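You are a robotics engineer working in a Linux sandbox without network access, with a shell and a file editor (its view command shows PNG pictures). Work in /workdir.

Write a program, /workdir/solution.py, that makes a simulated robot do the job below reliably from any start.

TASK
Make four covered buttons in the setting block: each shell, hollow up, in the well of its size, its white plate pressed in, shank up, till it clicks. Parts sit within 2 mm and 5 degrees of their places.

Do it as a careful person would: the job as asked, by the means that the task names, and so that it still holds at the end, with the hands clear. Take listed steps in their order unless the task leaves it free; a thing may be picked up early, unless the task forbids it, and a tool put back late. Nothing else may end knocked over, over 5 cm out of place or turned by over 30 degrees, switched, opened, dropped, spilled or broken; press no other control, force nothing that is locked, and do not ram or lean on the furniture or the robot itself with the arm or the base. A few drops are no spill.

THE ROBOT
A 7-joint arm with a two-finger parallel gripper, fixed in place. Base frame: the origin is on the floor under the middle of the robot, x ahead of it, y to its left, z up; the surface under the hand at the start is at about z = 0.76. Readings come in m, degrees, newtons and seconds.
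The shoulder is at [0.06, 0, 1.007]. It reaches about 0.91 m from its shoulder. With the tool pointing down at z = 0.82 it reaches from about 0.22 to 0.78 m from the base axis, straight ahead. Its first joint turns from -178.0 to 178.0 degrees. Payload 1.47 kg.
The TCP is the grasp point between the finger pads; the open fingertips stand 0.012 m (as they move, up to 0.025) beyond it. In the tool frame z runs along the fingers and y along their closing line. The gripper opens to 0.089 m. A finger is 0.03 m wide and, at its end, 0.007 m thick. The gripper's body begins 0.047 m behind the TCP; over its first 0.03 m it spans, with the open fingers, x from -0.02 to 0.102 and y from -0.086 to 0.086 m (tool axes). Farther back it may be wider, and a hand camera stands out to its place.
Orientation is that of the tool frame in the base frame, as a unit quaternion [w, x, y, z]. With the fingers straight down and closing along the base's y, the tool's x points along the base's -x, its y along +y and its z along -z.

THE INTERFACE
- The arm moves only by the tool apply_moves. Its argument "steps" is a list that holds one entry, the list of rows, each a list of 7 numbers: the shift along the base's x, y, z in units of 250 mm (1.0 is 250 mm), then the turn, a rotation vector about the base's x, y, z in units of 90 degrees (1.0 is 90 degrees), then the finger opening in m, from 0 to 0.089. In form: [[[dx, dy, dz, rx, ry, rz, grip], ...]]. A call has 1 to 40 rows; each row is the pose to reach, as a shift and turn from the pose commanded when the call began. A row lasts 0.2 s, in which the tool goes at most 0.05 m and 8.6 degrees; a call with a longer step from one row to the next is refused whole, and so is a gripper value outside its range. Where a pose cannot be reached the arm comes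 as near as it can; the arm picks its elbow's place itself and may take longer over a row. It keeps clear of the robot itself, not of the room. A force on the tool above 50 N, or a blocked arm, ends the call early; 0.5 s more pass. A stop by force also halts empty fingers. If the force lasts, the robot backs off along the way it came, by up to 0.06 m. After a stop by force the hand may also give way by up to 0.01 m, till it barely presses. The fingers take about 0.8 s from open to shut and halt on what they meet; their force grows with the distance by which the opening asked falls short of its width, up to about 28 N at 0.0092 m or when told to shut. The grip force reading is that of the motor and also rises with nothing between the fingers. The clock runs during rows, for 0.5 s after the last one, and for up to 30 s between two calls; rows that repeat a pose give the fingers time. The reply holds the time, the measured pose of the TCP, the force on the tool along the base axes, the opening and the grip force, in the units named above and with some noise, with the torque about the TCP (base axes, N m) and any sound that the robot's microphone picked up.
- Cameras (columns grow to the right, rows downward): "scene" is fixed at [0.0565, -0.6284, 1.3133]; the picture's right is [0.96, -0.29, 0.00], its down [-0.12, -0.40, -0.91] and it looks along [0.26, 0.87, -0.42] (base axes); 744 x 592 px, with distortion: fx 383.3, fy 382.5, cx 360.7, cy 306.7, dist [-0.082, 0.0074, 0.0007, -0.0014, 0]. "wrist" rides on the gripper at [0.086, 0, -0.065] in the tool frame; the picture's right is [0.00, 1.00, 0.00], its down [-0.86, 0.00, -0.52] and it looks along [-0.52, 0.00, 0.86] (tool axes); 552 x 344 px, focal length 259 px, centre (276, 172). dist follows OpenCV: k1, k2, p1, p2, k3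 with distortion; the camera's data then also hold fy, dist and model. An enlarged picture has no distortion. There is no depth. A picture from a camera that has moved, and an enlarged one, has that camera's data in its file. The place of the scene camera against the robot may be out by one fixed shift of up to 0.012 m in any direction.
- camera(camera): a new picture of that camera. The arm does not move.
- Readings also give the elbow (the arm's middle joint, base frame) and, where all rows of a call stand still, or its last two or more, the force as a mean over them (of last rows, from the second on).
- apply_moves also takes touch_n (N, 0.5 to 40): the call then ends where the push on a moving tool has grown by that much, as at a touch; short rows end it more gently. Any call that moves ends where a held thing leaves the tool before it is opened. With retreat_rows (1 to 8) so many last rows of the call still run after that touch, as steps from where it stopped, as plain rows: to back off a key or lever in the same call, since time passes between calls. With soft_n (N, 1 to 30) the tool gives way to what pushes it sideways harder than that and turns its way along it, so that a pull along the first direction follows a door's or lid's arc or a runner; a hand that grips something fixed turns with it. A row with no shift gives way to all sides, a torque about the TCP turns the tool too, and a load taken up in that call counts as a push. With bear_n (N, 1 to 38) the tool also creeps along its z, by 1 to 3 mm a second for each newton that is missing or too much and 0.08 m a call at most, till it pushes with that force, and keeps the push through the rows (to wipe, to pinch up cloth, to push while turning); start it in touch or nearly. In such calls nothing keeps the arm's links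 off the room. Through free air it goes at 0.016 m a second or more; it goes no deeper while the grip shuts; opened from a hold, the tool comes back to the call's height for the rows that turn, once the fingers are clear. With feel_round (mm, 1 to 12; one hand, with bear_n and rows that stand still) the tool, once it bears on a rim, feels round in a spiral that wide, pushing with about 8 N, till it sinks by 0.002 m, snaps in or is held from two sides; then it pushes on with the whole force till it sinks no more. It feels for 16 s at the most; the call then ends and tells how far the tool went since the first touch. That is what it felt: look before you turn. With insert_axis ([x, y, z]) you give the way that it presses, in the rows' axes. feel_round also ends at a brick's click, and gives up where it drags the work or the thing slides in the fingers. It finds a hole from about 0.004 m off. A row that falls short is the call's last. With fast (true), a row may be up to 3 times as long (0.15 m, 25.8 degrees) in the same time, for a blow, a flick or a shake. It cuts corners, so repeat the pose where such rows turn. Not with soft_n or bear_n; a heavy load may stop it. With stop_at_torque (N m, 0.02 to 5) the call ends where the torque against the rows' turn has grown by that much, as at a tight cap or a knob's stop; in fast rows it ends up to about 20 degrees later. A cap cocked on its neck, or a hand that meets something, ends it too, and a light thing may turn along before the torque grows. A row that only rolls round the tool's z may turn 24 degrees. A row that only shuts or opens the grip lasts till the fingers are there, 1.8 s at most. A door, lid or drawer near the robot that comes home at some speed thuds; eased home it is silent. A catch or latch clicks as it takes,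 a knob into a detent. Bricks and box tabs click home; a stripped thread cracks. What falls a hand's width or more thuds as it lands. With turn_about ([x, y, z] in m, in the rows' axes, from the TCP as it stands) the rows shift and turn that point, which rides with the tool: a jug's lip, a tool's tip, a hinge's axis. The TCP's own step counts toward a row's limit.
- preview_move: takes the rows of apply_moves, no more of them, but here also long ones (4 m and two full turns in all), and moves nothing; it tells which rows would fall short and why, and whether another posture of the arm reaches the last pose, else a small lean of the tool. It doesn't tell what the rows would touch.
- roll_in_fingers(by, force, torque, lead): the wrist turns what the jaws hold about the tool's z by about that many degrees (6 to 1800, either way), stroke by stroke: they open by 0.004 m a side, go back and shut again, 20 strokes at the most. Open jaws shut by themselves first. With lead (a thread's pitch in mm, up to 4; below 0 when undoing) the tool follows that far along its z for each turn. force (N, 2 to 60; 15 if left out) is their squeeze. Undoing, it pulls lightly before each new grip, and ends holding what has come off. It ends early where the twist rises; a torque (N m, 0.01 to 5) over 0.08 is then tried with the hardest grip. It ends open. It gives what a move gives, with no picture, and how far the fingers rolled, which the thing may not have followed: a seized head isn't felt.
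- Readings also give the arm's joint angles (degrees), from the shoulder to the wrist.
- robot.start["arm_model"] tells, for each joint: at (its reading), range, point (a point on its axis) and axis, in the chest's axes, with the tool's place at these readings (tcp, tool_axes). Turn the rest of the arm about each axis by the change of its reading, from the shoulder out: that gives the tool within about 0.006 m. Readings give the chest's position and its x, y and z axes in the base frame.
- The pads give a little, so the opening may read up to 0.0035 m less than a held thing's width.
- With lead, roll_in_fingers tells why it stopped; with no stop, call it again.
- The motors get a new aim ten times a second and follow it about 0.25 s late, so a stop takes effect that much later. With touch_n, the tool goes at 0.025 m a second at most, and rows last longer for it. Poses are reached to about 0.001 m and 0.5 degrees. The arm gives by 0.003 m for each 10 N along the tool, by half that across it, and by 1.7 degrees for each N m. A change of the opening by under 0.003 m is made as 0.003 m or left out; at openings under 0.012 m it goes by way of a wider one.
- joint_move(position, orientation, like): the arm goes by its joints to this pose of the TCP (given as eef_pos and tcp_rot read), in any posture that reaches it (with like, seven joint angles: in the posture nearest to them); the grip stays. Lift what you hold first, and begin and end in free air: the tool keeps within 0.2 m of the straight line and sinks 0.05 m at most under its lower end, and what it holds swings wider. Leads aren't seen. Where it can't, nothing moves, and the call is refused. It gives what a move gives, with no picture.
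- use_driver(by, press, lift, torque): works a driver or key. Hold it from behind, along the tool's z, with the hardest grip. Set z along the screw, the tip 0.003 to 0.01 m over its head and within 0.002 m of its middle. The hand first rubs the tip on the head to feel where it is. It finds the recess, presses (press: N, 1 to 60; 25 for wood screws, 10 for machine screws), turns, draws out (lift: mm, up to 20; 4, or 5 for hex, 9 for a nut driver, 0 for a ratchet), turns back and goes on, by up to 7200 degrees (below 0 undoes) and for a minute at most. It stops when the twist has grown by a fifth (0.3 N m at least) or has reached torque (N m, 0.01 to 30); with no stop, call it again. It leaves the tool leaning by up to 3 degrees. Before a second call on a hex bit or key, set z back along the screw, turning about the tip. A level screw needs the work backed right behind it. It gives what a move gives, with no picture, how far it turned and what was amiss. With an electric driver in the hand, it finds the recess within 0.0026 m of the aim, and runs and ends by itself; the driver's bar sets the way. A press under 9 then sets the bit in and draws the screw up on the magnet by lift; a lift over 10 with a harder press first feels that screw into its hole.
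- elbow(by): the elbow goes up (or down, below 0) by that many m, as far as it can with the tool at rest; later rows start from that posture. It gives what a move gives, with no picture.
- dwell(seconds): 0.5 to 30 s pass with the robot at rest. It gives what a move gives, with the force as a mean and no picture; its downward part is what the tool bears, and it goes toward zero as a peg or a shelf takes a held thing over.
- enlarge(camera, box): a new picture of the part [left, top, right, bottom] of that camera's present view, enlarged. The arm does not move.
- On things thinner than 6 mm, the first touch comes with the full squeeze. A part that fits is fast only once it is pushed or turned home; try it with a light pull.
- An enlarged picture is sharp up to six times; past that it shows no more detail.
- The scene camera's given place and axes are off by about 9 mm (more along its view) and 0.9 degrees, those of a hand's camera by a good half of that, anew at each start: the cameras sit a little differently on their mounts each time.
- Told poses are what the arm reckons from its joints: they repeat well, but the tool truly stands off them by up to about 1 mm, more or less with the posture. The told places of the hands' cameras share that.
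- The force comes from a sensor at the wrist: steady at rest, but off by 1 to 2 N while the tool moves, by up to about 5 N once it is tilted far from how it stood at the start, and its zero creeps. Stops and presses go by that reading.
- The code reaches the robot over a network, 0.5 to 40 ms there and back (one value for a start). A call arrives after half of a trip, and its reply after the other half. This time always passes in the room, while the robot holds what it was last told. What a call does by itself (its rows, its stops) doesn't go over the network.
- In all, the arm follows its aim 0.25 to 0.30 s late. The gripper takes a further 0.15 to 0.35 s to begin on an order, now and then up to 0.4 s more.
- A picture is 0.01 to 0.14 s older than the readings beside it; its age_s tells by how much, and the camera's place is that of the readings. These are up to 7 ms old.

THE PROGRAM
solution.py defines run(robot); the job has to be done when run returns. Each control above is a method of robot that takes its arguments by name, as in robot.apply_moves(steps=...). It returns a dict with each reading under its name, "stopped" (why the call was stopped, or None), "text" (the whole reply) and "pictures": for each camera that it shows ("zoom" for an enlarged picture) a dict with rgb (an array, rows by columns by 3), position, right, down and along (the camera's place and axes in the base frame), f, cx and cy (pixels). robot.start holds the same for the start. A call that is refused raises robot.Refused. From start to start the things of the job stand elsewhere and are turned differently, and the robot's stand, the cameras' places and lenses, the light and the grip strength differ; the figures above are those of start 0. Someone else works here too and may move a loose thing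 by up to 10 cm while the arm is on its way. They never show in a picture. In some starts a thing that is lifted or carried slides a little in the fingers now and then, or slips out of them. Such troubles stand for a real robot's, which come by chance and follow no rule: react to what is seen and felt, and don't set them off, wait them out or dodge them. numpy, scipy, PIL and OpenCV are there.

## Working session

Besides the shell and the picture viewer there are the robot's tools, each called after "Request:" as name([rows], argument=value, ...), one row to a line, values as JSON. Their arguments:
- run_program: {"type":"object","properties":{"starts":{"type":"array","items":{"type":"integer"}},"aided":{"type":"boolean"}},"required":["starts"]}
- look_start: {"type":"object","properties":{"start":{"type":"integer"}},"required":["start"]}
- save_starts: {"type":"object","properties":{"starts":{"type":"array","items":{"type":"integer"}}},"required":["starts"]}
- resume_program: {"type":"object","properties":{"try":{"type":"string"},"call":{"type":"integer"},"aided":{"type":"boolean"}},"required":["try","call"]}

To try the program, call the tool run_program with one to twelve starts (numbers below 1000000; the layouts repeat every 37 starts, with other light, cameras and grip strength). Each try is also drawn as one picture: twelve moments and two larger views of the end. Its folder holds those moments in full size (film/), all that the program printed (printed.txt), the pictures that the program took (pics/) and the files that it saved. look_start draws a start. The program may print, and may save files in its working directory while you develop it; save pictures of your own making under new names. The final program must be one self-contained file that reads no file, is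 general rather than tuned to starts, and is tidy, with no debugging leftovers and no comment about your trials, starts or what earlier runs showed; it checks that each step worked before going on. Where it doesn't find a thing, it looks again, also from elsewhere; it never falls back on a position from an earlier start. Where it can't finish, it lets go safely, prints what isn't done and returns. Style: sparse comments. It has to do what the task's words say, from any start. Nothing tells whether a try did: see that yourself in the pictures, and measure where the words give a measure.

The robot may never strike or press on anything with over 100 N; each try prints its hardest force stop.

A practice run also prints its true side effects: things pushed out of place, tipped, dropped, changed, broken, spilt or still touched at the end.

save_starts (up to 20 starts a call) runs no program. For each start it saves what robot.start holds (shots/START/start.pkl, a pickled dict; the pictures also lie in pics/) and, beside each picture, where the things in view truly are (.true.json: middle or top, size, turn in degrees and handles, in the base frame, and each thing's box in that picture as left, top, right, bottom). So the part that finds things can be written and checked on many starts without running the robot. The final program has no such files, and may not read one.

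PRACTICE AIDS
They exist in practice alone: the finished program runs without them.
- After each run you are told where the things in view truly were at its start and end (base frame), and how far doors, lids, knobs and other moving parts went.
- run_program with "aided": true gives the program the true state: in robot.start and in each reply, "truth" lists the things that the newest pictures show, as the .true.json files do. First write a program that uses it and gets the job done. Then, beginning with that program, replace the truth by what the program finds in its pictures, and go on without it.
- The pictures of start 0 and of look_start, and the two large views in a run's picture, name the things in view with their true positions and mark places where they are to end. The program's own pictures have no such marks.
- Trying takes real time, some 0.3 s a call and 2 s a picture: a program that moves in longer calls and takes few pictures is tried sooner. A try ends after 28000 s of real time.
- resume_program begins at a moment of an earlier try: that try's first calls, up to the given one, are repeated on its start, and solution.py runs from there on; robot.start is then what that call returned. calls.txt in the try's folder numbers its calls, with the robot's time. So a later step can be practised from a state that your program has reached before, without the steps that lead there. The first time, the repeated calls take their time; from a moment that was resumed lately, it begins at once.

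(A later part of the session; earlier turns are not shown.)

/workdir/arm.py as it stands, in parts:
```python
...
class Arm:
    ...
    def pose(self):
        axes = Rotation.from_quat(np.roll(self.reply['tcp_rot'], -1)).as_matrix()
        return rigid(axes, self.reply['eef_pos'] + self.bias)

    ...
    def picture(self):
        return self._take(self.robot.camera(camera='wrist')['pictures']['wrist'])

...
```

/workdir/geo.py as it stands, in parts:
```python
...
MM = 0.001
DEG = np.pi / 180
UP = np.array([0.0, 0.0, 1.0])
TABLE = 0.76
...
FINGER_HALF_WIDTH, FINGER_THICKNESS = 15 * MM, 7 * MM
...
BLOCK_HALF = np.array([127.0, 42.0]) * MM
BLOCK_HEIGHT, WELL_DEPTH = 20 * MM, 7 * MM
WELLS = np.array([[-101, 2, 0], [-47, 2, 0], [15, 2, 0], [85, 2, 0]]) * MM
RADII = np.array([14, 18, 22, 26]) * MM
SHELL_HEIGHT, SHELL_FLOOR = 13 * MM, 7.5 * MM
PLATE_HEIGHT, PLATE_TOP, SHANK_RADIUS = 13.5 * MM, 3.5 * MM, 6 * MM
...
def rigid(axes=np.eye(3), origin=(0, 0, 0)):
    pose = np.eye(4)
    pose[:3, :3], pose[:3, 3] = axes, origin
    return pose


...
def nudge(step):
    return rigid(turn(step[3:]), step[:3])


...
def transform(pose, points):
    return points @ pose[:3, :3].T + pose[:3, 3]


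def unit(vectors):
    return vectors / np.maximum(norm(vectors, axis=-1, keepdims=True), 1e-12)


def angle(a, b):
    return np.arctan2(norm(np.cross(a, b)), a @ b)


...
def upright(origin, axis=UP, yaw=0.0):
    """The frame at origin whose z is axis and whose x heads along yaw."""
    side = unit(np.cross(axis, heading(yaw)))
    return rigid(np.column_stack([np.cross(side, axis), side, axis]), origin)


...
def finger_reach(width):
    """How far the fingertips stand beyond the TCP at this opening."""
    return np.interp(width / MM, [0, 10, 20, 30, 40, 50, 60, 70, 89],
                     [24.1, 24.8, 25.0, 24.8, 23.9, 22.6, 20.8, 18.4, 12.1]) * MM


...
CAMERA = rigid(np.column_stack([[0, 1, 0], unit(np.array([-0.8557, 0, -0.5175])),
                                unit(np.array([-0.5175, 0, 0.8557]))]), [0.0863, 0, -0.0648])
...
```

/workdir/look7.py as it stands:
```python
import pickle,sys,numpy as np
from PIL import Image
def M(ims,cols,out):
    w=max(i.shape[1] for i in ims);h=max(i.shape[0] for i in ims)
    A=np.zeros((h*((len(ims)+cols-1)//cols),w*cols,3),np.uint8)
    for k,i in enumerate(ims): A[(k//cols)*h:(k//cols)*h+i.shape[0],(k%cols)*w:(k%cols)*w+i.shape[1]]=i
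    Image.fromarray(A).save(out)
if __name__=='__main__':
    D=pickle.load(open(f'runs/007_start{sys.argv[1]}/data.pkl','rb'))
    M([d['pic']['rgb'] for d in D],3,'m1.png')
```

View /workdir/m1.png

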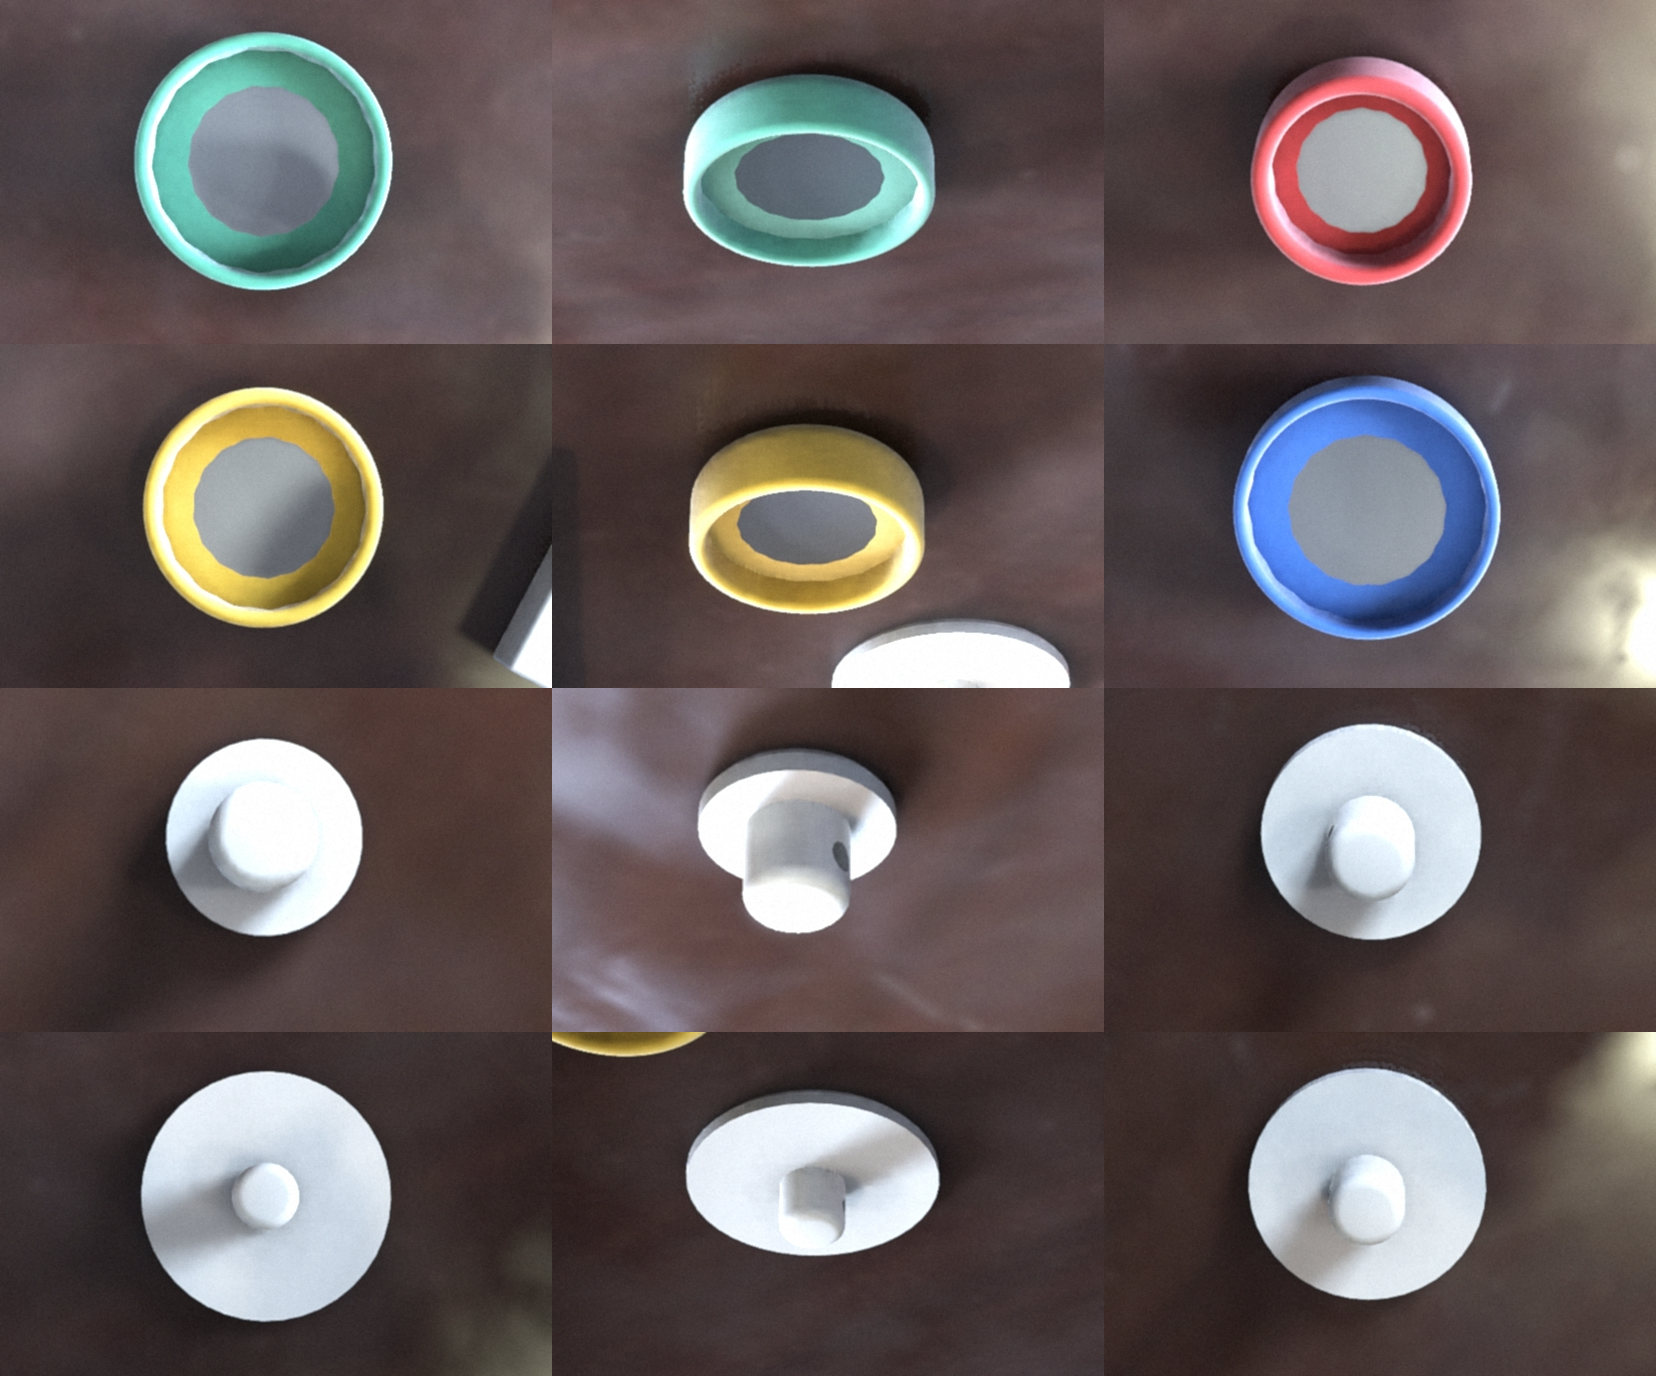

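```bash
cd /workdir && cat > cam.py <<'E'


# ---------------------------------------------------------------- pictures

class View:
    """A picture of the hand camera, its place corrected by the mount's error."""

    def __init__(self, picture, mount, width):
        axes = np.column_stack([picture['right'], picture['down'], picture['along']])
        self.told = rigid(Rotation.from_matrix(axes).as_matrix(), picture['position'])
        self.tool = self.told @ inv(CAMERA)
        self.rgb = np.asarray(picture['rgb'], np.float32)
        self.size = np.array(self.rgb.shape[1::-1])
        self.focal = picture['f']
        self.centre = np.array([picture['cx'], picture['cy']])
        self.mount = mount
        self.width = width

    @property
    def camera(self):
        return self.told @ self.mount

    def project(self, points):
        local = transform(inv(self.camera), points)
        return self.centre + self.focal * local[..., :2] / np.maximum(local[..., 2:], 1e-3)

    def inside(self, pixels, border=3):
        return ((pixels > border) & (pixels < self.size - border)).all(-1)

    def sample(self, pixels):
        return cv2.remap(self.rgb, (pixels - 0.5).astype(np.float32), None, cv2.INTER_LINEAR,
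                         borderMode=cv2.BORDER_REPLICATE)

    def sees(self, points):
        """Which points are in the picture and not behind a finger."""
        seen = self.inside(self.project(points))
        to_tool = inv(self.tool)
        eye = transform(to_tool, self.camera[:3, 3])
        rays = transform(to_tool, points) - eye + 1e-9
        inner, tip = self.width / 2 - 0.4 * MM, finger_reach(self.width) + 0.5 * MM
        half = FINGER_HALF_WIDTH + 0.7 * MM
        for side in (-1, 1):
            for thick, end in ((9 * MM, tip), (18 * MM, tip - 16 * MM), (40 * MM, tip - 45 * MM)):
                box = np.array([[-half, side * inner, -0.06], [half, side * (inner + thick), end]])
                cuts = (box[:, None] - eye) / rays
                enter, leave = cuts.min(0).max(1), cuts.max(0).min(1)
                seen &= ~((enter < leave) & (enter < 1) & (leave > 0))
        return seen

    def overhead(self, level, count):
        """The picture as if taken from straight above the plane z = level, and the places of its pixels."""
        eye, along = self.camera[:3, 3], self.camera[:3, 2]
        distance = (level - eye[2]) / min(along[2], -0.5)
        steps = np.linspace(-1.15, 1.15, count) * distance
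        grid = np.dstack([*np.meshgrid(steps, steps), np.zeros((count, count))]) + eye + distance * along
        grid[..., 2] = level
        pixels = self.project(grid)
        return self.sample(pixels), grid, self.inside(pixels, 1)
E
cat > shapes.py <<'E'


# ---------------------------------------------------------------- shapes

def ring_contour(eye, major, height, minor=0.0, side=1, half=0, count=72):
    """Outline points and tangents of a rounded ring seen from eye: its outer or inner side, upper or lower half."""
    around = np.arange(count) * 2 * np.pi / count
    radial = np.column_stack([np.cos(around), np.sin(around), np.zeros(count)])
    tangents = np.cross(UP, radial)
    core = major * radial + height * UP
    normals = side * unit(np.cross(core - eye, tangents))
    keep = half * normals[:, 2] >= -0.05
    return (core + minor * normals)[keep], tangents[keep]


@dataclass(frozen=True)
class Part:
    kind: str
    size: int

    def __str__(self):
        return f'{self.kind} of the {2 * RADII[self.size] / MM:.0f} mm button'

    @property
    def radius(self):
        return RADII[self.size] - (0 if self.kind == 'shell' else 3 * MM)

    @property
    def grip_width(self):
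        return 2 * (self.radius if self.kind == 'shell' else SHANK_RADIUS)

    def contour(self, eye):
        if self.kind == 'shell':
            outer, rim, fillet = self.radius + 0.16 * MM, 1.5 * MM, 5.3 * MM
            rings = [(outer - rim, SHELL_HEIGHT - rim, rim, 1, 1), (outer - fillet, fillet, fillet, 1, -1),
                     (0.6 * self.radius, SHELL_FLOOR)]
        else:
            outer = self.radius + 0.24 * MM
            rings = [(outer, PLATE_TOP), (outer, PLATE_TOP - 2.3 * MM, 0, 1, -1)]
        points, tangents = map(np.concatenate, zip(*(ring_contour(eye, *ring) for ring in rings)))
        seen = ~self.hides(points, eye)
        return points[seen], tangents[seen]

    def hides(self, points, eye):
        """Which points, in the part's frame, lie behind its wall or its shank."""
        if self.kind == 'shell':
            inner, outer, low, high = self.radius - 3 * MM, self.radius - 0.5 * MM, 5 * MM, SHELL_HEIGHT - 0.3 * MM
        else:
            inner, outer, low, high = -1, SHANK_RADIUS + 0.4 * MM, PLATE_TOP, PLATE_HEIGHT
        path = points[:, None] + unit(eye - points)[:, None] * (np.arange(2.5, 45, 1.5) * MM)[:, None]
        across, height = norm(path[..., :2], axis=-1), path[..., 2]
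        return ((across > inner) & (across < outer) & (height > low) & (height < high)).any(1)


@dataclass(frozen=True)
class Block:
    filled: tuple = ()

    def contour(self, eye):
        corners = np.array([[1, 1, 0], [-1, 1, 0], [-1, -1, 0], [1, -1, 0]]) * [*BLOCK_HALF, 0]
        pieces = []
        for start, end in zip(corners, np.roll(corners, -1, 0)):
            points = np.linspace(start, end, int(norm(end - start) / (4 * MM)))[1:-1]
            pieces.append((points, np.tile(unit(end - start), (len(points), 1))))
        for size, well in enumerate(WELLS):
            if size not in self.filled:
                points, tangents = ring_contour(eye - well, RADII[size] + 0.3 * MM, 0, count=36)
                pieces.append((points + well, tangents))
        return tuple(map(np.concatenate, zip(*pieces)))


SHELLS = [Part('shell', size) for size in range(4)]
PLATES = [Part('plate', size) for size in range(4)]


# ---------------------------------------------------------------- fitting a shape to a picture's edges

class Edges:
    """How strong an edge the picture shows at each offset across the shape's contour."""

    def __init__(self, view, shape, pose, reach, hidden=None):
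        to_camera = inv(view.camera) @ pose
        points, tangents = shape.contour(inv(to_camera)[:3, 3])
        seen = view.sees(transform(pose, points))
        if hidden:
            seen &= ~hidden(transform(pose, points), view.camera[:3, 3])
        self.share, self.count = seen.mean(), seen.sum()
        if self.count < 12:
            return
        points, tangents = points[seen], tangents[seen]
        local = transform(to_camera, points)
        pixels = view.project(transform(pose, points))
        along = unit(view.project(transform(pose, points + 0.1 * MM * tangents)) - pixels)
        across = along[:, ::-1] * [1, -1]
        self.pixel = np.median(local[:, 2]) / view.focal

        # Offsets are in metres at the shape, and so are their slopes by its pose and by the camera's.
        slope = np.column_stack([across, -(across * local[:, :2]).sum(1) / local[:, 2]])
        slope *= view.focal * self.pixel / local[:, 2:]
        turned = slope @ to_camera[:3, :3]
        self.by_pose = np.hstack([turned, np.cross(points, turned)])
        self.by_camera = -np.hstack([slope, np.cross(local, slope)])

        reach = max(reach / self.pixel, 2.5)
        step = max(reach / 16, 0.5)
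        offsets = np.arange(-np.ceil(reach / step) - 8, np.ceil(reach / step) + 9) * step
        line = pixels[:, None] + offsets[:, None] * across[:, None]
        profile = np.mean([view.sample(line + side * step * along[:, None]) for side in (-3, -1.5, 0, 1.5, 3)], 0)
        fine, broad = (norm(gaussian_filter1d(profile, width, axis=1, order=1), axis=2) for width in (1.5, 5))
        self.strength = np.maximum(fine - 0.8 * broad, 0)[:, 8:-8]
        self.offsets = offsets[8:-8] * self.pixel
        self.step = step * self.pixel

    def best_shift(self, spread):
        """The change of pose, within about spread, that lays the contour on the most edges."""
        random = np.random.default_rng(0)
        merit = self.strength / (self.strength + 4)
        best = np.zeros(6)
        for scale in (1, 0.5, 0.25, 0.12):
            trials = np.vstack([best, best + scale * spread * random.standard_normal((700, 6))])
            places = np.rint((trials @ self.by_pose.T - self.offsets[0]) / self.step).astype(int)
            blurred = np.pad(gaussian_filter1d(merit, 3 * scale, axis=1), ((0, 0), (1, 1)))
            scores = blurred[np.arange(self.count), np.clip(places + 1, 0, blurred.shape[1] - 1)].mean(1)
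            best = trials[np.argmax(scores - 0.002 * ((trials / spread) ** 2).sum(1))]
        return best

    def nearest(self):
        """The offset of the likeliest edge at each point, and whether there is one."""
        before, here, after = self.strength[:, :-2], self.strength[:, 1:-1], self.strength[:, 2:]
        closeness = np.exp(-0.5 * (self.offsets[1:-1] / (0.6 * self.offsets[-1])) ** 2)
        peaks = (here >= before) & (here > after) & (here > 1.2)
        index = np.arange(self.count), np.argmax(peaks * np.sqrt(here) * closeness, axis=1)
        bend = np.minimum(before - 2 * here + after, -1e-6)[index]
        return self.offsets[1:-1][index[1]] + 0.5 * self.step * (before - after)[index] / bend, peaks[index]

    @property
    def tolerance(self):
        return max(0.7 * self.pixel, 0.25 * MM)


def robust_step(slopes, offsets, tolerance, spread, so_far):
    """Least squares that ignores stray edges and keeps so_far + step within about spread."""
    step = np.zeros(len(spread))
    for looseness in (3, 2, 1, 1):
        weights = (1 + ((offsets - slopes @ step) / (looseness * tolerance)) ** 2) ** -2 / (2 * tolerance) ** 2
        step = np.linalg.solve(slopes.T @ (weights[:, None] * slopes) + np.diag(spread ** -2.0),
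                               slopes.T @ (weights * offsets) - so_far / spread ** 2)
    return step


@dataclass
class Fit:
    pose: np.ndarray
    match: float = 0.0
    share: float = 0.0

    @property
    def place(self):
        return self.pose[:3, 3]

    @property
    def axis(self):
        return self.pose[:3, 2]


def spread_of(shift, rise, tilt, spin=0.01):
    return np.array([shift * MM, shift * MM, rise * MM, tilt * DEG, tilt * DEG, spin * DEG])


def align(view, shape, guess, spread, hidden=None):
    """Fits the shape near the guess. Tells the share of its contour in view, and how much of that lies on edges."""
    reach = 2.5 * spread[:3].max() + 1 * MM
    edges = Edges(view, shape, guess, reach, hidden)
    if edges.count < 12:
        return Fit(guess)
    change = edges.best_shift(spread)
    for reach in (1.6 * MM, 1.0 * MM, 0.7 * MM, 0.7 * MM):
        edges = Edges(view, shape, guess @ nudge(change), reach, hidden)
        if edges.count < 12:
            return Fit(guess)
        offsets, found = edges.nearest()
        step = robust_step(edges.by_pose[found], offsets[found], edges.tolerance, spread, change)
        change = change + step
    on_edge = found & (abs(offsets - edges.by_pose @ step) < edges.tolerance)
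    return Fit(guess @ nudge(change), on_edge.mean(), edges.share)


# ---------------------------------------------------------------- finding things

def contrast(image, width, limit):
    """Each pixel's difference from its surroundings, limited in size so that glare counts no more than an edge."""
    detail = np.atleast_3d(cv2.GaussianBlur(image, None, 0.7) - cv2.GaussianBlur(image, None, width))
    return detail / np.sqrt((detail ** 2).sum(2, keepdims=True) + limit ** 2)


def likeness(feature, mask, width):
    """How well the contrast of the mask's figure fits round each pixel, from -1 to 1 for each channel."""
    mask = mask.astype(np.float32)
    kernel = cv2.GaussianBlur(mask, None, 0.7) - cv2.GaussianBlur(mask, None, width)
    return np.atleast_3d(cv2.filter2D(feature, -1, kernel / abs(kernel).sum(), borderType=cv2.BORDER_CONSTANT))


def summits(scores, apart, least, most):
    """The indices (layer, row, column) of the highest local peaks in a stack of score maps."""
    top = scores.max(0)
    rows, columns = np.nonzero((top == maximum_filter(top, apart)) & (top > least))
    order = np.argsort(-top[rows, columns])[:most]
    return [(scores[:, row, column].argmax(), row, column) for row, column in zip(rows[order], columns[order])]


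def find_block(view, block):
    image, grid, valid = view.overhead(TABLE + BLOCK_HEIGHT, 280)
    pixel = grid[0, 1, 0] - grid[0, 0, 0]
    feature = contrast(image.min(2), 3, 12) * valid[..., None]
    half = int(norm(BLOCK_HALF) / pixel) + 8
    y, x = np.mgrid[-half:half + 1, -half:half + 1] * pixel
    yaws = np.arange(0, 180, 3) * DEG
    scores = np.array([likeness(feature, (abs(x * np.cos(yaw) + y * np.sin(yaw)) < BLOCK_HALF[0])
                                & (abs(y * np.cos(yaw) - x * np.sin(yaw)) < BLOCK_HALF[1]), 3)[..., 0]
                       for yaw in yaws])
    fits = [align(view, block, upright(grid[row, column], UP, yaws[layer] + flip), spread_of(4, 6, 1, 1.5))
            for layer, row, column in summits(scores, 7, 0.2, 3) for flip in (0, np.pi)]
    return max(fits, key=lambda fit: fit.match * fit.share, default=Fit(np.eye(4)))


def candidates(view, kind):
    """Places where a round thing like a shell or a plate may lie, with the likeliest size."""
    image, grid, valid = view.overhead(TABLE + (9 * MM if kind == 'shell' else PLATE_TOP), 560)
    pixel = grid[0, 1, 0] - grid[0, 0, 0]
    width = 4 * MM / pixel
    if kind == 'shell':
        feature = contrast(image @ np.float32([[0.7, 0.4], [-0.7, 0.4], [0, -0.8]]), width, 8)
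    else:
        feature = contrast(image.min(2), width, 15)
    half = int(RADII[-1] / pixel + 3 * width)
    distance = norm(np.mgrid[-half:half + 1, -half:half + 1], axis=0) * pixel
    scores = []
    for part in SHELLS if kind == 'shell' else PLATES:
        hole = 0.6 * part.radius if kind == 'shell' else -1
        score = likeness(feature * valid[..., None], (distance < part.radius) & (distance > hole), width)
        scores.append(norm(score, axis=2) if kind == 'shell' else score[..., 0])
    return [(size, grid[row, column], scores[size][row, column])
            for size, row, column in summits(np.array(scores), int(20 * MM / pixel), 0.2, 12)]
E
cat > lib.py <<'E'
import pickle,time,sys
from PIL import Image
from look7 import M
for _f in ('geo.py','cam.py','shapes.py'): exec(open('/workdir/'+_f).read())
np.set_printoptions(precision=2,suppress=True,linewidth=170)
NAMES={'red button shell':SHELLS[0],'yellow button shell':SHELLS[1],'green button shell':SHELLS[2],'blue button shell':SHELLS[3],
 'tiny button plate':PLATES[0],'small button plate':PLATES[1],'medium button plate':PLATES[2],'large button plate':PLATES[3]}
STARTS=(0,2,4,5,10,12,13,14,15,17,20,25)
def load(s): return pickle.load(open(f'/workdir/runs/007_start{s}/data.pkl','rb'))
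def draw(view,shape,pose,img=None,col=(255,0,255),k=1,hidden=None):
    if img is None: img=cv2.resize(view.rgb.astype(np.uint8),None,fx=k,fy=k,interpolation=cv2.INTER_CUBIC)
    p,_=shape.contour(transform(inv(pose),view.camera[:3,3])); P=transform(pose,p)
    ok=view.sees(P)
    if hidden: ok&=~hidden(P,view.camera[:3,3])
    for u in view.project(P)[ok]: cv2.circle(img,tuple(np.rint((u*k-.5)*16).astype(int).tolist()),12,col,-1,cv2.LINE_AA,4)
    return img
E
cat > t3.py <<'E'
from lib import *
for s in STARTS:
    D=load(s); out=[]
    for d in D:
        v=View(d['pic'],np.eye(4),d['width']); T={t['name']:t for t in d['truth']}
        t0=time.time(); f=find_block(v,Block()); dt=time.time()-t0
        b=T.get('setting block')
        if b: 
            e=(f.place-b['centre']-[0,0,.01])/MM; ey=(np.degrees(np.arctan2(f.pose[1,0],f.pose[0,0]))-b['yaw']+180)%360-180
            out.append(f"{f.match:.2f}/{f.share:.2f}{'' if norm(e)<14 and abs(ey)<3 else 'X'}")
        else: out.append(f"({f.match:.2f}/{f.share:.2f})")
    print(s,' '.join(out),round(dt,2))
E
python3 t3.py
```

```text
0 0.34/1.00X 0.89/1.00 0.92/1.00 0.98/0.79 0.31/0.86X 0.94/0.96 0.99/0.96 0.96/0.96 0.99/0.89 0.95/0.92 0.96/1.00 0.59
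2 0.37/0.91X 0.92/1.00 0.97/1.00 1.00/0.75 0.33/1.00X 0.95/0.95 0.99/0.97 1.00/0.96 0.98/0.94 0.99/0.95 0.98/0.98 0.59
4 0.40/1.00X 0.83/0.75 0.95/1.00 0.96/0.80 0.40/0.78X 0.95/0.96 0.96/0.93 0.98/0.98 0.98/0.90 0.95/0.94 0.94/1.00 0.58
5 0.36/1.00X 1.00/0.58 1.00/1.00 1.00/0.61 0.31/0.96X 0.99/1.00 0.98/0.92 0.99/1.00 0.98/0.95 0.99/0.98 0.98/0.99 0.58
10 0.48/1.00X 0.87/0.85 0.98/1.00 1.00/1.00 0.40/0.88X 0.95/1.00 0.95/0.91 1.00/0.97 1.00/0.98 0.91/1.00 0.95/0.90 0.59
12 0.28/1.00X 0.98/0.75 0.96/1.00 1.00/0.81 0.28/0.83X 0.93/0.98 0.98/1.00 0.99/0.94 0.99/0.96 0.99/0.93 0.96/0.98 0.61
13 0.51/1.00X 0.94/0.87 1.00/0.86 1.00/0.99 0.27/0.90X 0.94/1.00 0.89/0.91 0.95/0.95 0.99/0.90 0.92/0.98 0.94/0.99 0.58
14 0.38/1.00X 0.95/1.00 0.96/0.96 1.00/0.74 0.31/0.95X 0.93/0.96 0.93/0.90 0.95/0.97 0.99/0.93 0.92/0.94 0.95/0.97 0.54
15 0.54/0.97X 1.00/0.95 0.98/1.00 1.00/0.87 0.41/0.83X 0.93/0.98 0.97/0.98 0.92/0.95 0.99/0.95 1.00/0.90 1.00/0.98 0.49
17 0.36/0.98X 0.84/0.80 0.71/1.00 1.00/0.75 0.00/0.00X 0.90/0.93 0.93/0.94 0.93/0.96 0.78/0.99 0.90/0.93 0.89/1.00 0.49
20 0.35/0.96X 0.70/0.58 0.84/1.00X 0.91/0.65 0.33/1.00X 0.93/0.99X 0.97/0.99X 0.94/0.98X 0.98/0.98X 0.96/0.95X 0.93/1.00X 0.48
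25 0.34/1.00X 0.99/0.74 0.97/1.00 1.00/0.94 0.47/0.84X 0.95/0.94 0.85/0.95 0.98/0.95 0.99/0.99 0.80/0.94 0.93/0.96 0.53
```

```bash
cd /workdir && cat > t4.py <<'E'
from lib import *
D=load(20); ims=[]
for d in D[1:4]+D[5:]:
    v=View(d['pic'],np.eye(4),d['width']); T={t['name']:t for t in d['truth']}
    f=find_block(v,Block()); b=T['setting block']
    print((f.place-b['centre']-[0,0,.01])/MM,(np.degrees(np.arctan2(f.pose[1,0],f.pose[0,0]))-b['yaw']+180)%360-180, b['centre'])
    img=draw(v,Block(),f.pose)
    # finger mask
    yy,xx=np.mgrid[0:344:4,0:552:4]; P=transform(v.camera,np.column_stack([(xx.ravel()-276)/259,(yy.ravel()-172)/259,np.ones(xx.size)])*.3)
    for x,y in zip(xx.ravel()[~v.sees(P)],yy.ravel()[~v.sees(P)]): img[y,x]=(0,255,0)
    ims.append(img)
M(ims,3,'m1.png')
E
python3 t4.py
```

```text
[ 4.7  -4.46 -4.63] -0.04987021560035032 [0.404, 0.403, 0.771]
[ -4.07   0.14 -14.4 ] -0.15090527450999502 [0.404, 0.403, 0.771]
[-6.55 -1.   -9.05] -0.20205630720803924 [0.404, 0.403, 0.771]
[ -5.34  -1.46 -14.68] -0.059258460622572784 [0.404, 0.403, 0.771]
[ -8.96  -5.84 -12.22] -0.013039934016376264 [0.404, 0.403, 0.771]
[  1.38 -10.39 -12.04] 0.036092373046756165 [0.404, 0.403, 0.771]
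[  9.89  -2.14 -11.68] 0.034278752270381574 [0.404, 0.403, 0.771]
[ -7.78   6.05 -12.06] -0.005270225859931088 [0.404, 0.403, 0.771]
[  3.35   9.08 -12.19] 0.06965147937191318 [0.404, 0.403, 0.771]
```

View /workdir/m1.png

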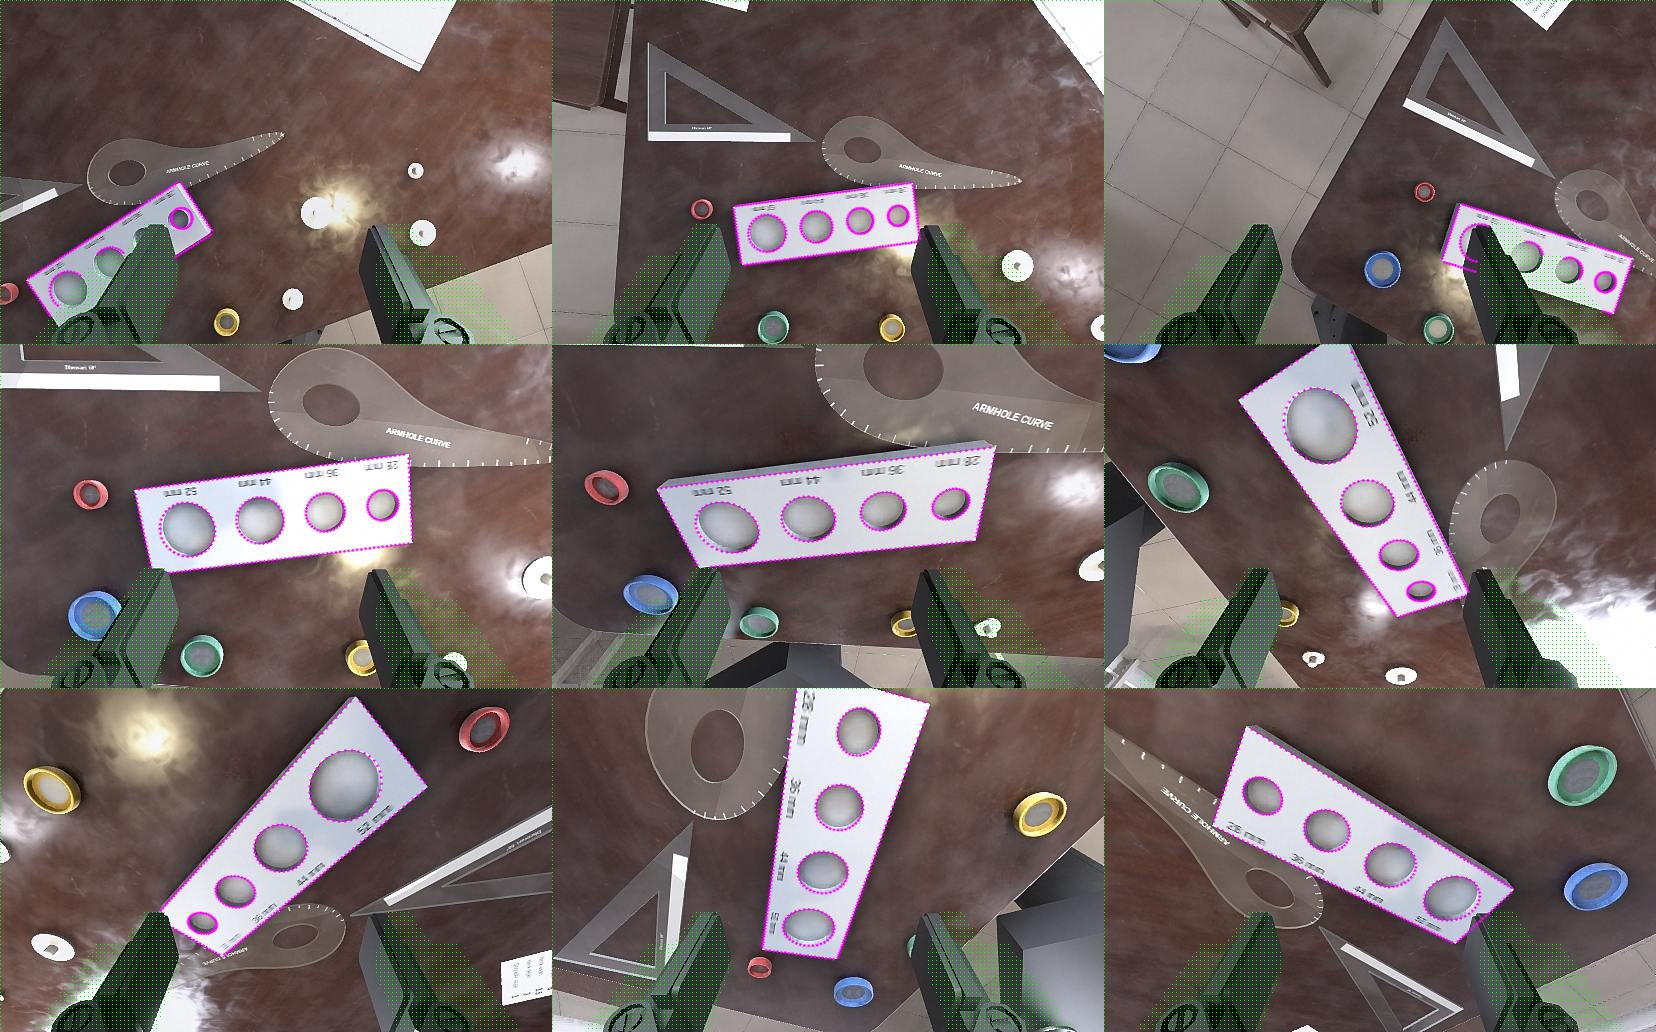

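```bash
cd /workdir && cat > t5.py <<'E'
from lib import *
from scipy.optimize import least_squares
def twist(p): return np.concatenate([p[:3,3],Rotation.from_matrix(p[:3,:3]).as_rotvec()])
def handeye(told,rel,zs=1.5):
    b0=told[0]@rel[0]
    def res(x):
        b=b0@nudge(x[6:]); m=nudge(x[:6])
        return np.concatenate([twist(inv(b)@t@m@r)/spread_of(.5,.5,.15,.15) for t,r in zip(told,rel)]+[x[:6]/spread_of(8,8,1,1),[(b[2,3]-.7805)/(zs*MM)]])
    r=least_squares(res,np.zeros(12),loss='soft_l1',x_scale=1e-3)
    return r.x[:6],b0@nudge(r.x[6:]),r.fun
cal={}
for s in STARTS:
    D=load(s); told=[];rel=[]
    for d in D[5:]:
        v=View(d['pic'],np.eye(4),d['width']); f=find_block(v,Block())
        f=align(v,Block(),f.pose,spread_of(2,2,1,.5))
        told.append(v.told); rel.append(inv(v.camera)@f.pose)
    b={t['name']:t for t in D[6]['truth']}['setting block']
    x,B,fun=handeye(told,rel,100); R=fun[:-7].reshape(-1,6)*[.5,.5,.5,.15,.15,.15]
    cal[s]=x
    print(s,'mount',x[:3]/MM,x[3:]/DEG,'blk',(B[:3,3]-b['centre']-[0,0,.01])/MM,'tilt',round(angle(B[:3,2],UP)/DEG,2),b['tilt'],'rms',np.sqrt((R**2).mean(0)))
    if s in(0,13): print(R)
pickle.dump(cal,open('cal.pkl','wb'))
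E
python3 t5.py
```

```text
0 mount [-0.57  4.06  8.44] [ 0.44 -0.4   0.64] blk [ 0.6  -1.04  1.18] tilt 0.56 1 rms [0.12 0.1  0.2  0.2  0.15 0.04]
[[-0.15  0.05  0.07 -0.13  0.01  0.06]
 [ 0.21 -0.19 -0.26 -0.31 -0.11 -0.04]
 [-0.02 -0.   -0.12 -0.08  0.18 -0.02]
 [-0.06 -0.06 -0.01  0.23  0.18 -0.03]
 [ 0.11  0.1   0.39  0.26 -0.22  0.01]
 [-0.08  0.09 -0.02  0.05 -0.02  0.03]]
2 mount [-0.61 -6.8   3.21] [ 0.05 -0.35 -0.24] blk [-1.2  -0.17  0.26] tilt 0.61 1 rms [0.17 0.14 0.12 0.05 0.03 0.06]
4 mount [2.48 4.5  4.59] [ 0.12 -0.15  0.23] blk [ 0.33  0.73 -0.51] tilt 0.07 0 rms [0.06 0.13 0.13 0.12 0.03 0.02]
5 mount [-0.31  0.33 -3.62] [-0.23 -0.08 -0.06] blk [-0.34  1.24  0.6 ] tilt 0.16 0 rms [0.11 0.23 0.15 0.27 0.09 0.05]
10 mount [-0.24  3.17  5.56] [0.03 0.33 0.08] blk [ 1.95 -0.48 -0.22] tilt 0.19 0 rms [0.09 0.12 0.28 0.29 0.15 0.04]
12 mount [ 2.64 -0.02  3.88] [-0.07 -0.15 -0.28] blk [-0.54  0.22 -0.68] tilt 0.18 0 rms [0.07 0.06 0.22 0.28 0.12 0.04]
13 mount [ 1.61  2.22 -4.3 ] [-0.12 -0.59 -0.07] blk [ 0.55 -0.33 -0.6 ] tilt 0.34 0 rms [0.08 0.1  0.11 0.07 0.07 0.02]
[[-0.07 -0.13  0.18 -0.13  0.05 -0.  ]
 [ 0.08  0.14 -0.03 -0.08 -0.    0.01]
 [-0.04 -0.03  0.04  0.06  0.09 -0.03]
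 [-0.04  0.12  0.08  0.08  0.04  0.04]
 [-0.06 -0.06 -0.13 -0.   -0.09 -0.02]
 [ 0.12 -0.03 -0.13  0.04 -0.1   0.01]]
14 mount [5.06 0.35 9.38] [0.29 0.12 0.06] blk [-0.94 -0.73 -0.52] tilt 0.66 1 rms [0.08 0.2  0.19 0.09 0.02 0.02]
15 mount [-0.19  4.14  2.78] [ 0.38 -0.07 -0.1 ] blk [1.   0.   0.45] tilt 0.06 0 rms [0.1  0.09 0.09 0.23 0.09 0.04]
17 mount [7.13 1.01 0.68] [-0.41  0.13  0.07] blk [ 0.73 -0.19  0.38] tilt 0.5 1 rms [0.41 0.26 0.22 0.17 0.1  0.06]
20 mount [  3.28  -0.27 -15.75] [ 0.36  0.02 -0.47] blk [-0.16 -0.51  0.54] tilt 1.46 2 rms [0.15 0.15 0.15 0.17 0.04 0.04]
25 mount [-3.47 -1.11 -2.94] [ 0.03  0.23 -0.19] blk [-0.65 -1.25  1.49] tilt 0.65 1 rms [0.27 0.24 0.24 0.24 0.16 0.04]
```

```bash
cd /workdir && cat > t6.py <<'E'
from lib import *
cal=pickle.load(open('cal.pkl','rb')); ims=[]
for s in STARTS:
    D=load(s); acc=[]
    for side in(-1,1):
        best=None
        for d in D:
            v=View(d['pic'],nudge(cal[s]),d['width'])
            # fronto-parallel picture of the finger's inner face, 8 px per mm
            X,Z=np.meshgrid(np.arange(-22,22,1/6),np.arange(22,-8,-1/6))
            P=transform(v.tool,np.dstack([X*MM,np.full(X.shape,side*.0445),Z*MM]))
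            im=v.sample(v.project(P))
            if best is None or im.mean()>best.mean(): best=im
        im=(255*(best/255)**.6).astype(np.uint8).copy()
        cv2.rectangle(im,(42,int((22-12.1)*6)),(222,400),(255,0,255),1)
        cv2.putText(im,str(s),(2,14),0,.5,(255,255,0))
        ims.append(im)
M(ims,6,'m1.png')
E
python3 t6.py
```

```text
(no output)
```

View /workdir/m1.png

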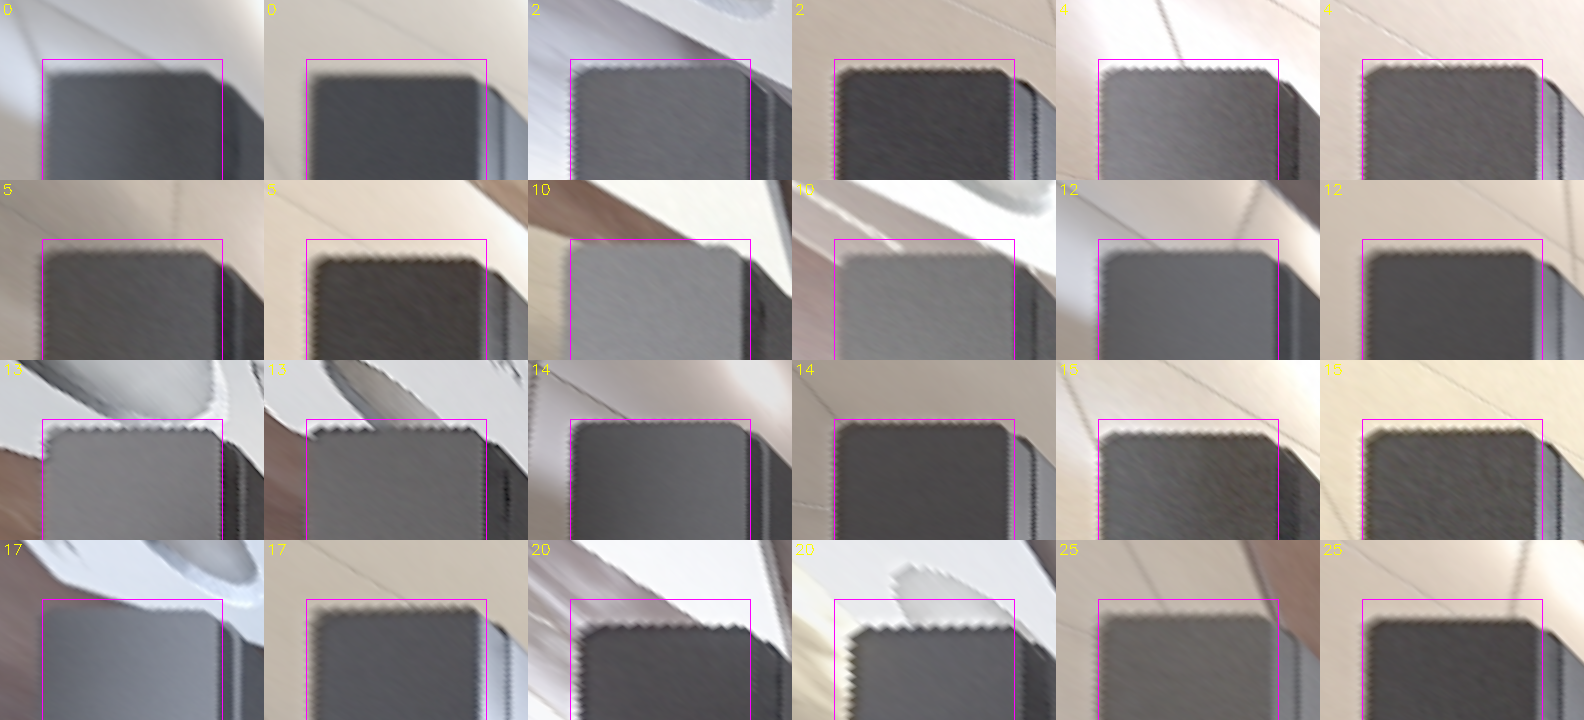

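```bash
cd /workdir && cat > t7.py <<'E'
from lib import *
from scipy.optimize import least_squares
cal=pickle.load(open('cal.pkl','rb'))
for s in STARTS:
    D=load(s); obs=[]
    for d in D[1:4]+D[5:]:
        v=View(d['pic'],nudge(cal[s]),d['width']); f=find_block(v,Block())
        f=align(v,Block(),f.pose,spread_of(2,2,1,.5))
        if f.match<.8: continue
        p,t=Block().contour(transform(inv(f.pose),v.camera[:3,3])); ok=v.sees(transform(f.pose,p)); p,t=p[ok],t[ok]
        e=Edges(v,Block(),f.pose,.7*MM); o,found=e.nearest()
        u=v.project(transform(f.pose,p)); al=unit(v.project(transform(f.pose,p+1e-4*t))-u); n=al[:,::-1]*[1,-1]
        q=u+n*(o/e.pixel)[:,None]; outer=(abs(p[:,0])>.1265)|(abs(p[:,1])>.0415)
        obs.append((v.told,p[found],q[found],n[found],outer[found])); B0=f.pose
    def res(x,free):
        B=B0@nudge(x[6:12]); out=[]
        for k,(told,p,q,n,outer) in enumerate(obs):
            cam=told@nudge(x[:6])@nudge(x[18+6*k:24+6*k]); l=transform(inv(cam)@B,p); fl=l[:,:2]/l[:,2:]
            u=np.array([276,172])+np.array([x[16],x[17]])*100+259*(1+x[12])*fl*(1+x[13]*(fl**2).sum(1,keepdims=True))
            out.append((((u-q)*n).sum(1)+100*np.where(outer,x[14],x[15]))/.4); out.append(x[18+6*k:24+6*k]/spread_of(.3,.3,.04,.04))
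        out.append(x[[12,13,16,17]]/np.array(free)); return np.concatenate(out)
    for free in([1e-5]*4,[.05,.05,.05,.05]):
        x0=np.zeros(18+6*len(obs)); x0[:6]=cal[s]
        r=least_squares(res,x0,args=(free,),loss='cauchy',x_scale=1e-3,max_nfev=25); x=r.x
        b={t['name']:t for t in D[6]['truth']}['setting block']; B=B0@nudge(x[6:12])
        print(s,len(obs),'mount',x[:3]/MM,x[3:6]/DEG,'f%',round(x[12]*100,2),'k1',round(x[13],4),'c',x[16:18]*100,'bias px',x[14:16]*100,'blk',(B[:3,3]-b['centre']-[0,0,.01])/MM,'cost',round(r.cost))
E
python3 t7.py
```

```text
0 9 mount [-1.44  3.39  7.81] [ 0.27 -0.16  0.29] f% 0.0 k1 0.0 c [ 0. -0.] bias px [-0.39  0.12] blk [ 0.77 -1.08  1.43] cost 276
0 9 mount [-1.31  2.3   9.09] [ 0.45 -0.14  0.25] f% -0.06 k1 0.0012 c [ 0.21 -1.75] bias px [-0.37  0.12] blk [ 0.71 -1.01  0.19] cost 263
2 9 mount [-0.86 -7.    3.11] [-0.02 -0.25 -0.32] f% 0.0 k1 0.0 c [-0. -0.] bias px [-0.07 -0.08] blk [-1.26 -0.27  0.32] cost 214
2 9 mount [-0.99 -7.52  3.19] [ 0.02 -0.3  -0.31] f% 0.18 k1 0.0021 c [-0.2  -0.46] bias px [-0.07 -0.08] blk [-1.18 -0.18 -0.32] cost 208
4 9 mount [2.5  4.41 4.23] [ 0.07 -0.16  0.31] f% 0.0 k1 0.0 c [-0. -0.] bias px [-0.09 -0.12] blk [ 0.3   0.67 -0.21] cost 254
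4 9 mount [2.35 3.5  4.81] [ 0.14 -0.17  0.3 ] f% 0.19 k1 0.0004 c [-0.18 -0.96] bias px [-0.08 -0.12] blk [ 0.37  0.7  -1.23] cost 248
5 9 mount [-0.79 -0.54 -3.77] [-0.43  0.03 -0.21] f% 0.0 k1 0.0 c [-0. -0.] bias px [-0.29 -0.11] blk [-0.25  1.11  0.32] cost 192
5 9 mount [-0.82 -0.98 -4.04] [-0.44  0.01 -0.22] f% 0.34 k1 0.0014 c [-0.12 -0.18] bias px [-0.29 -0.11] blk [-0.24  1.17 -0.22] cost 189
10 9 mount [-0.57  2.45  5.28] [-0.17  0.41  0.  ] f% 0.0 k1 -0.0 c [ 0. -0.] bias px [-0.3  -0.05] blk [ 2.02 -0.44 -0.35] cost 276
10 9 mount [-0.5   2.18  5.05] [-0.21  0.43  0.01] f% 0.23 k1 -0.001 c [ 0.13 -0.05] bias px [-0.31 -0.05] blk [ 2.01 -0.44 -0.54] cost 275
12 9 mount [ 2.75 -0.98  4.15] [-0.26 -0.16 -0.16] f% 0.0 k1 0.0 c [-0. -0.] bias px [-0.26 -0.01] blk [-0.47  0.24 -1.31] cost 206
12 9 mount [ 2.59 -1.54  4.01] [-0.24 -0.18 -0.17] f% 0.25 k1 0.0012 c [-0.19 -0.57] bias px [-0.26 -0.01] blk [-0.47  0.25 -1.82] cost 201
13 9 mount [ 2.03  1.95 -4.22] [-0.18 -0.69 -0.07] f% 0.0 k1 -0.0 c [-0. -0.] bias px [-0.01 -0.13] blk [ 0.51 -0.32 -0.67] cost 294
13 9 mount [ 1.9   1.85 -4.63] [-0.2  -0.69 -0.08] f% 0.23 k1 -0.0003 c [-0.16  0.01] bias px [-0.01 -0.13] blk [ 0.52 -0.32 -0.79] cost 293
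14 9 mount [4.87 0.45 8.89] [ 0.25  0.17 -0.02] f% 0.0 k1 0.0 c [-0. -0.] bias px [-0.1  -0.08] blk [-1.03 -0.71 -0.07] cost 289
14 9 mount [ 4.87 -0.19  8.75] [ 0.26  0.14 -0.01] f% 0.37 k1 0.0004 c [-0.09 -0.52] bias px [-0.09 -0.08] blk [-0.97 -0.71 -0.72] cost 286
15 9 mount [0.24 3.44 2.95] [ 0.24 -0.18  0.17] f% 0.0 k1 0.0 c [-0. -0.] bias px [-0.13 -0.14] blk [0.97 0.07 0.  ] cost 195
15 9 mount [0.02 2.91 3.22] [ 0.28 -0.21  0.18] f% 0.09 k1 -0.0001 c [-0.4 -0.6] bias px [-0.13 -0.14] blk [ 1.    0.06 -0.47] cost 191
17 6 mount [7.8  0.43 0.4 ] [-0.57 -0.02  0.45] f% 0.0 k1 0.0 c [-0. -0.] bias px [-0.16 -0.  ] blk [ 0.75 -0.11  0.59] cost 223
17 6 mount [ 7.67  0.04 -1.13] [-0.58  0.03  0.38] f% 0.71 k1 0.0021 c [ 0.11 -0.39] bias px [-0.16 -0.  ] blk [ 0.77 -0.07  0.45] cost 219
20 9 mount [  3.82  -0.27 -16.14] [ 0.31 -0.11 -0.16] f% 0.0 k1 -0.0 c [ 0. -0.] bias px [-0.06 -0.14] blk [-0.17 -0.43  0.86] cost 311
20 9 mount [  3.94  -0.61 -16.19] [ 0.32 -0.12 -0.17] f% 0.11 k1 -0.0006 c [ 0.08 -0.39] bias px [-0.04 -0.13] blk [-0.23 -0.46  0.77] cost 310
25 9 mount [-3.78 -2.58 -1.69] [-0.17  0.25 -0.31] f% 0.0 k1 -0.0 c [ 0. -0.] bias px [-0.28 -0.04] blk [-0.44 -1.12 -0.18] cost 317
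25 9 mount [-3.33 -2.83 -1.82] [-0.17  0.25 -0.32] f% 0.2 k1 -0.001 c [ 0.53 -0.29] bias px [-0.27 -0.04] blk [-0.67 -1.11 -0.43] cost 314
```

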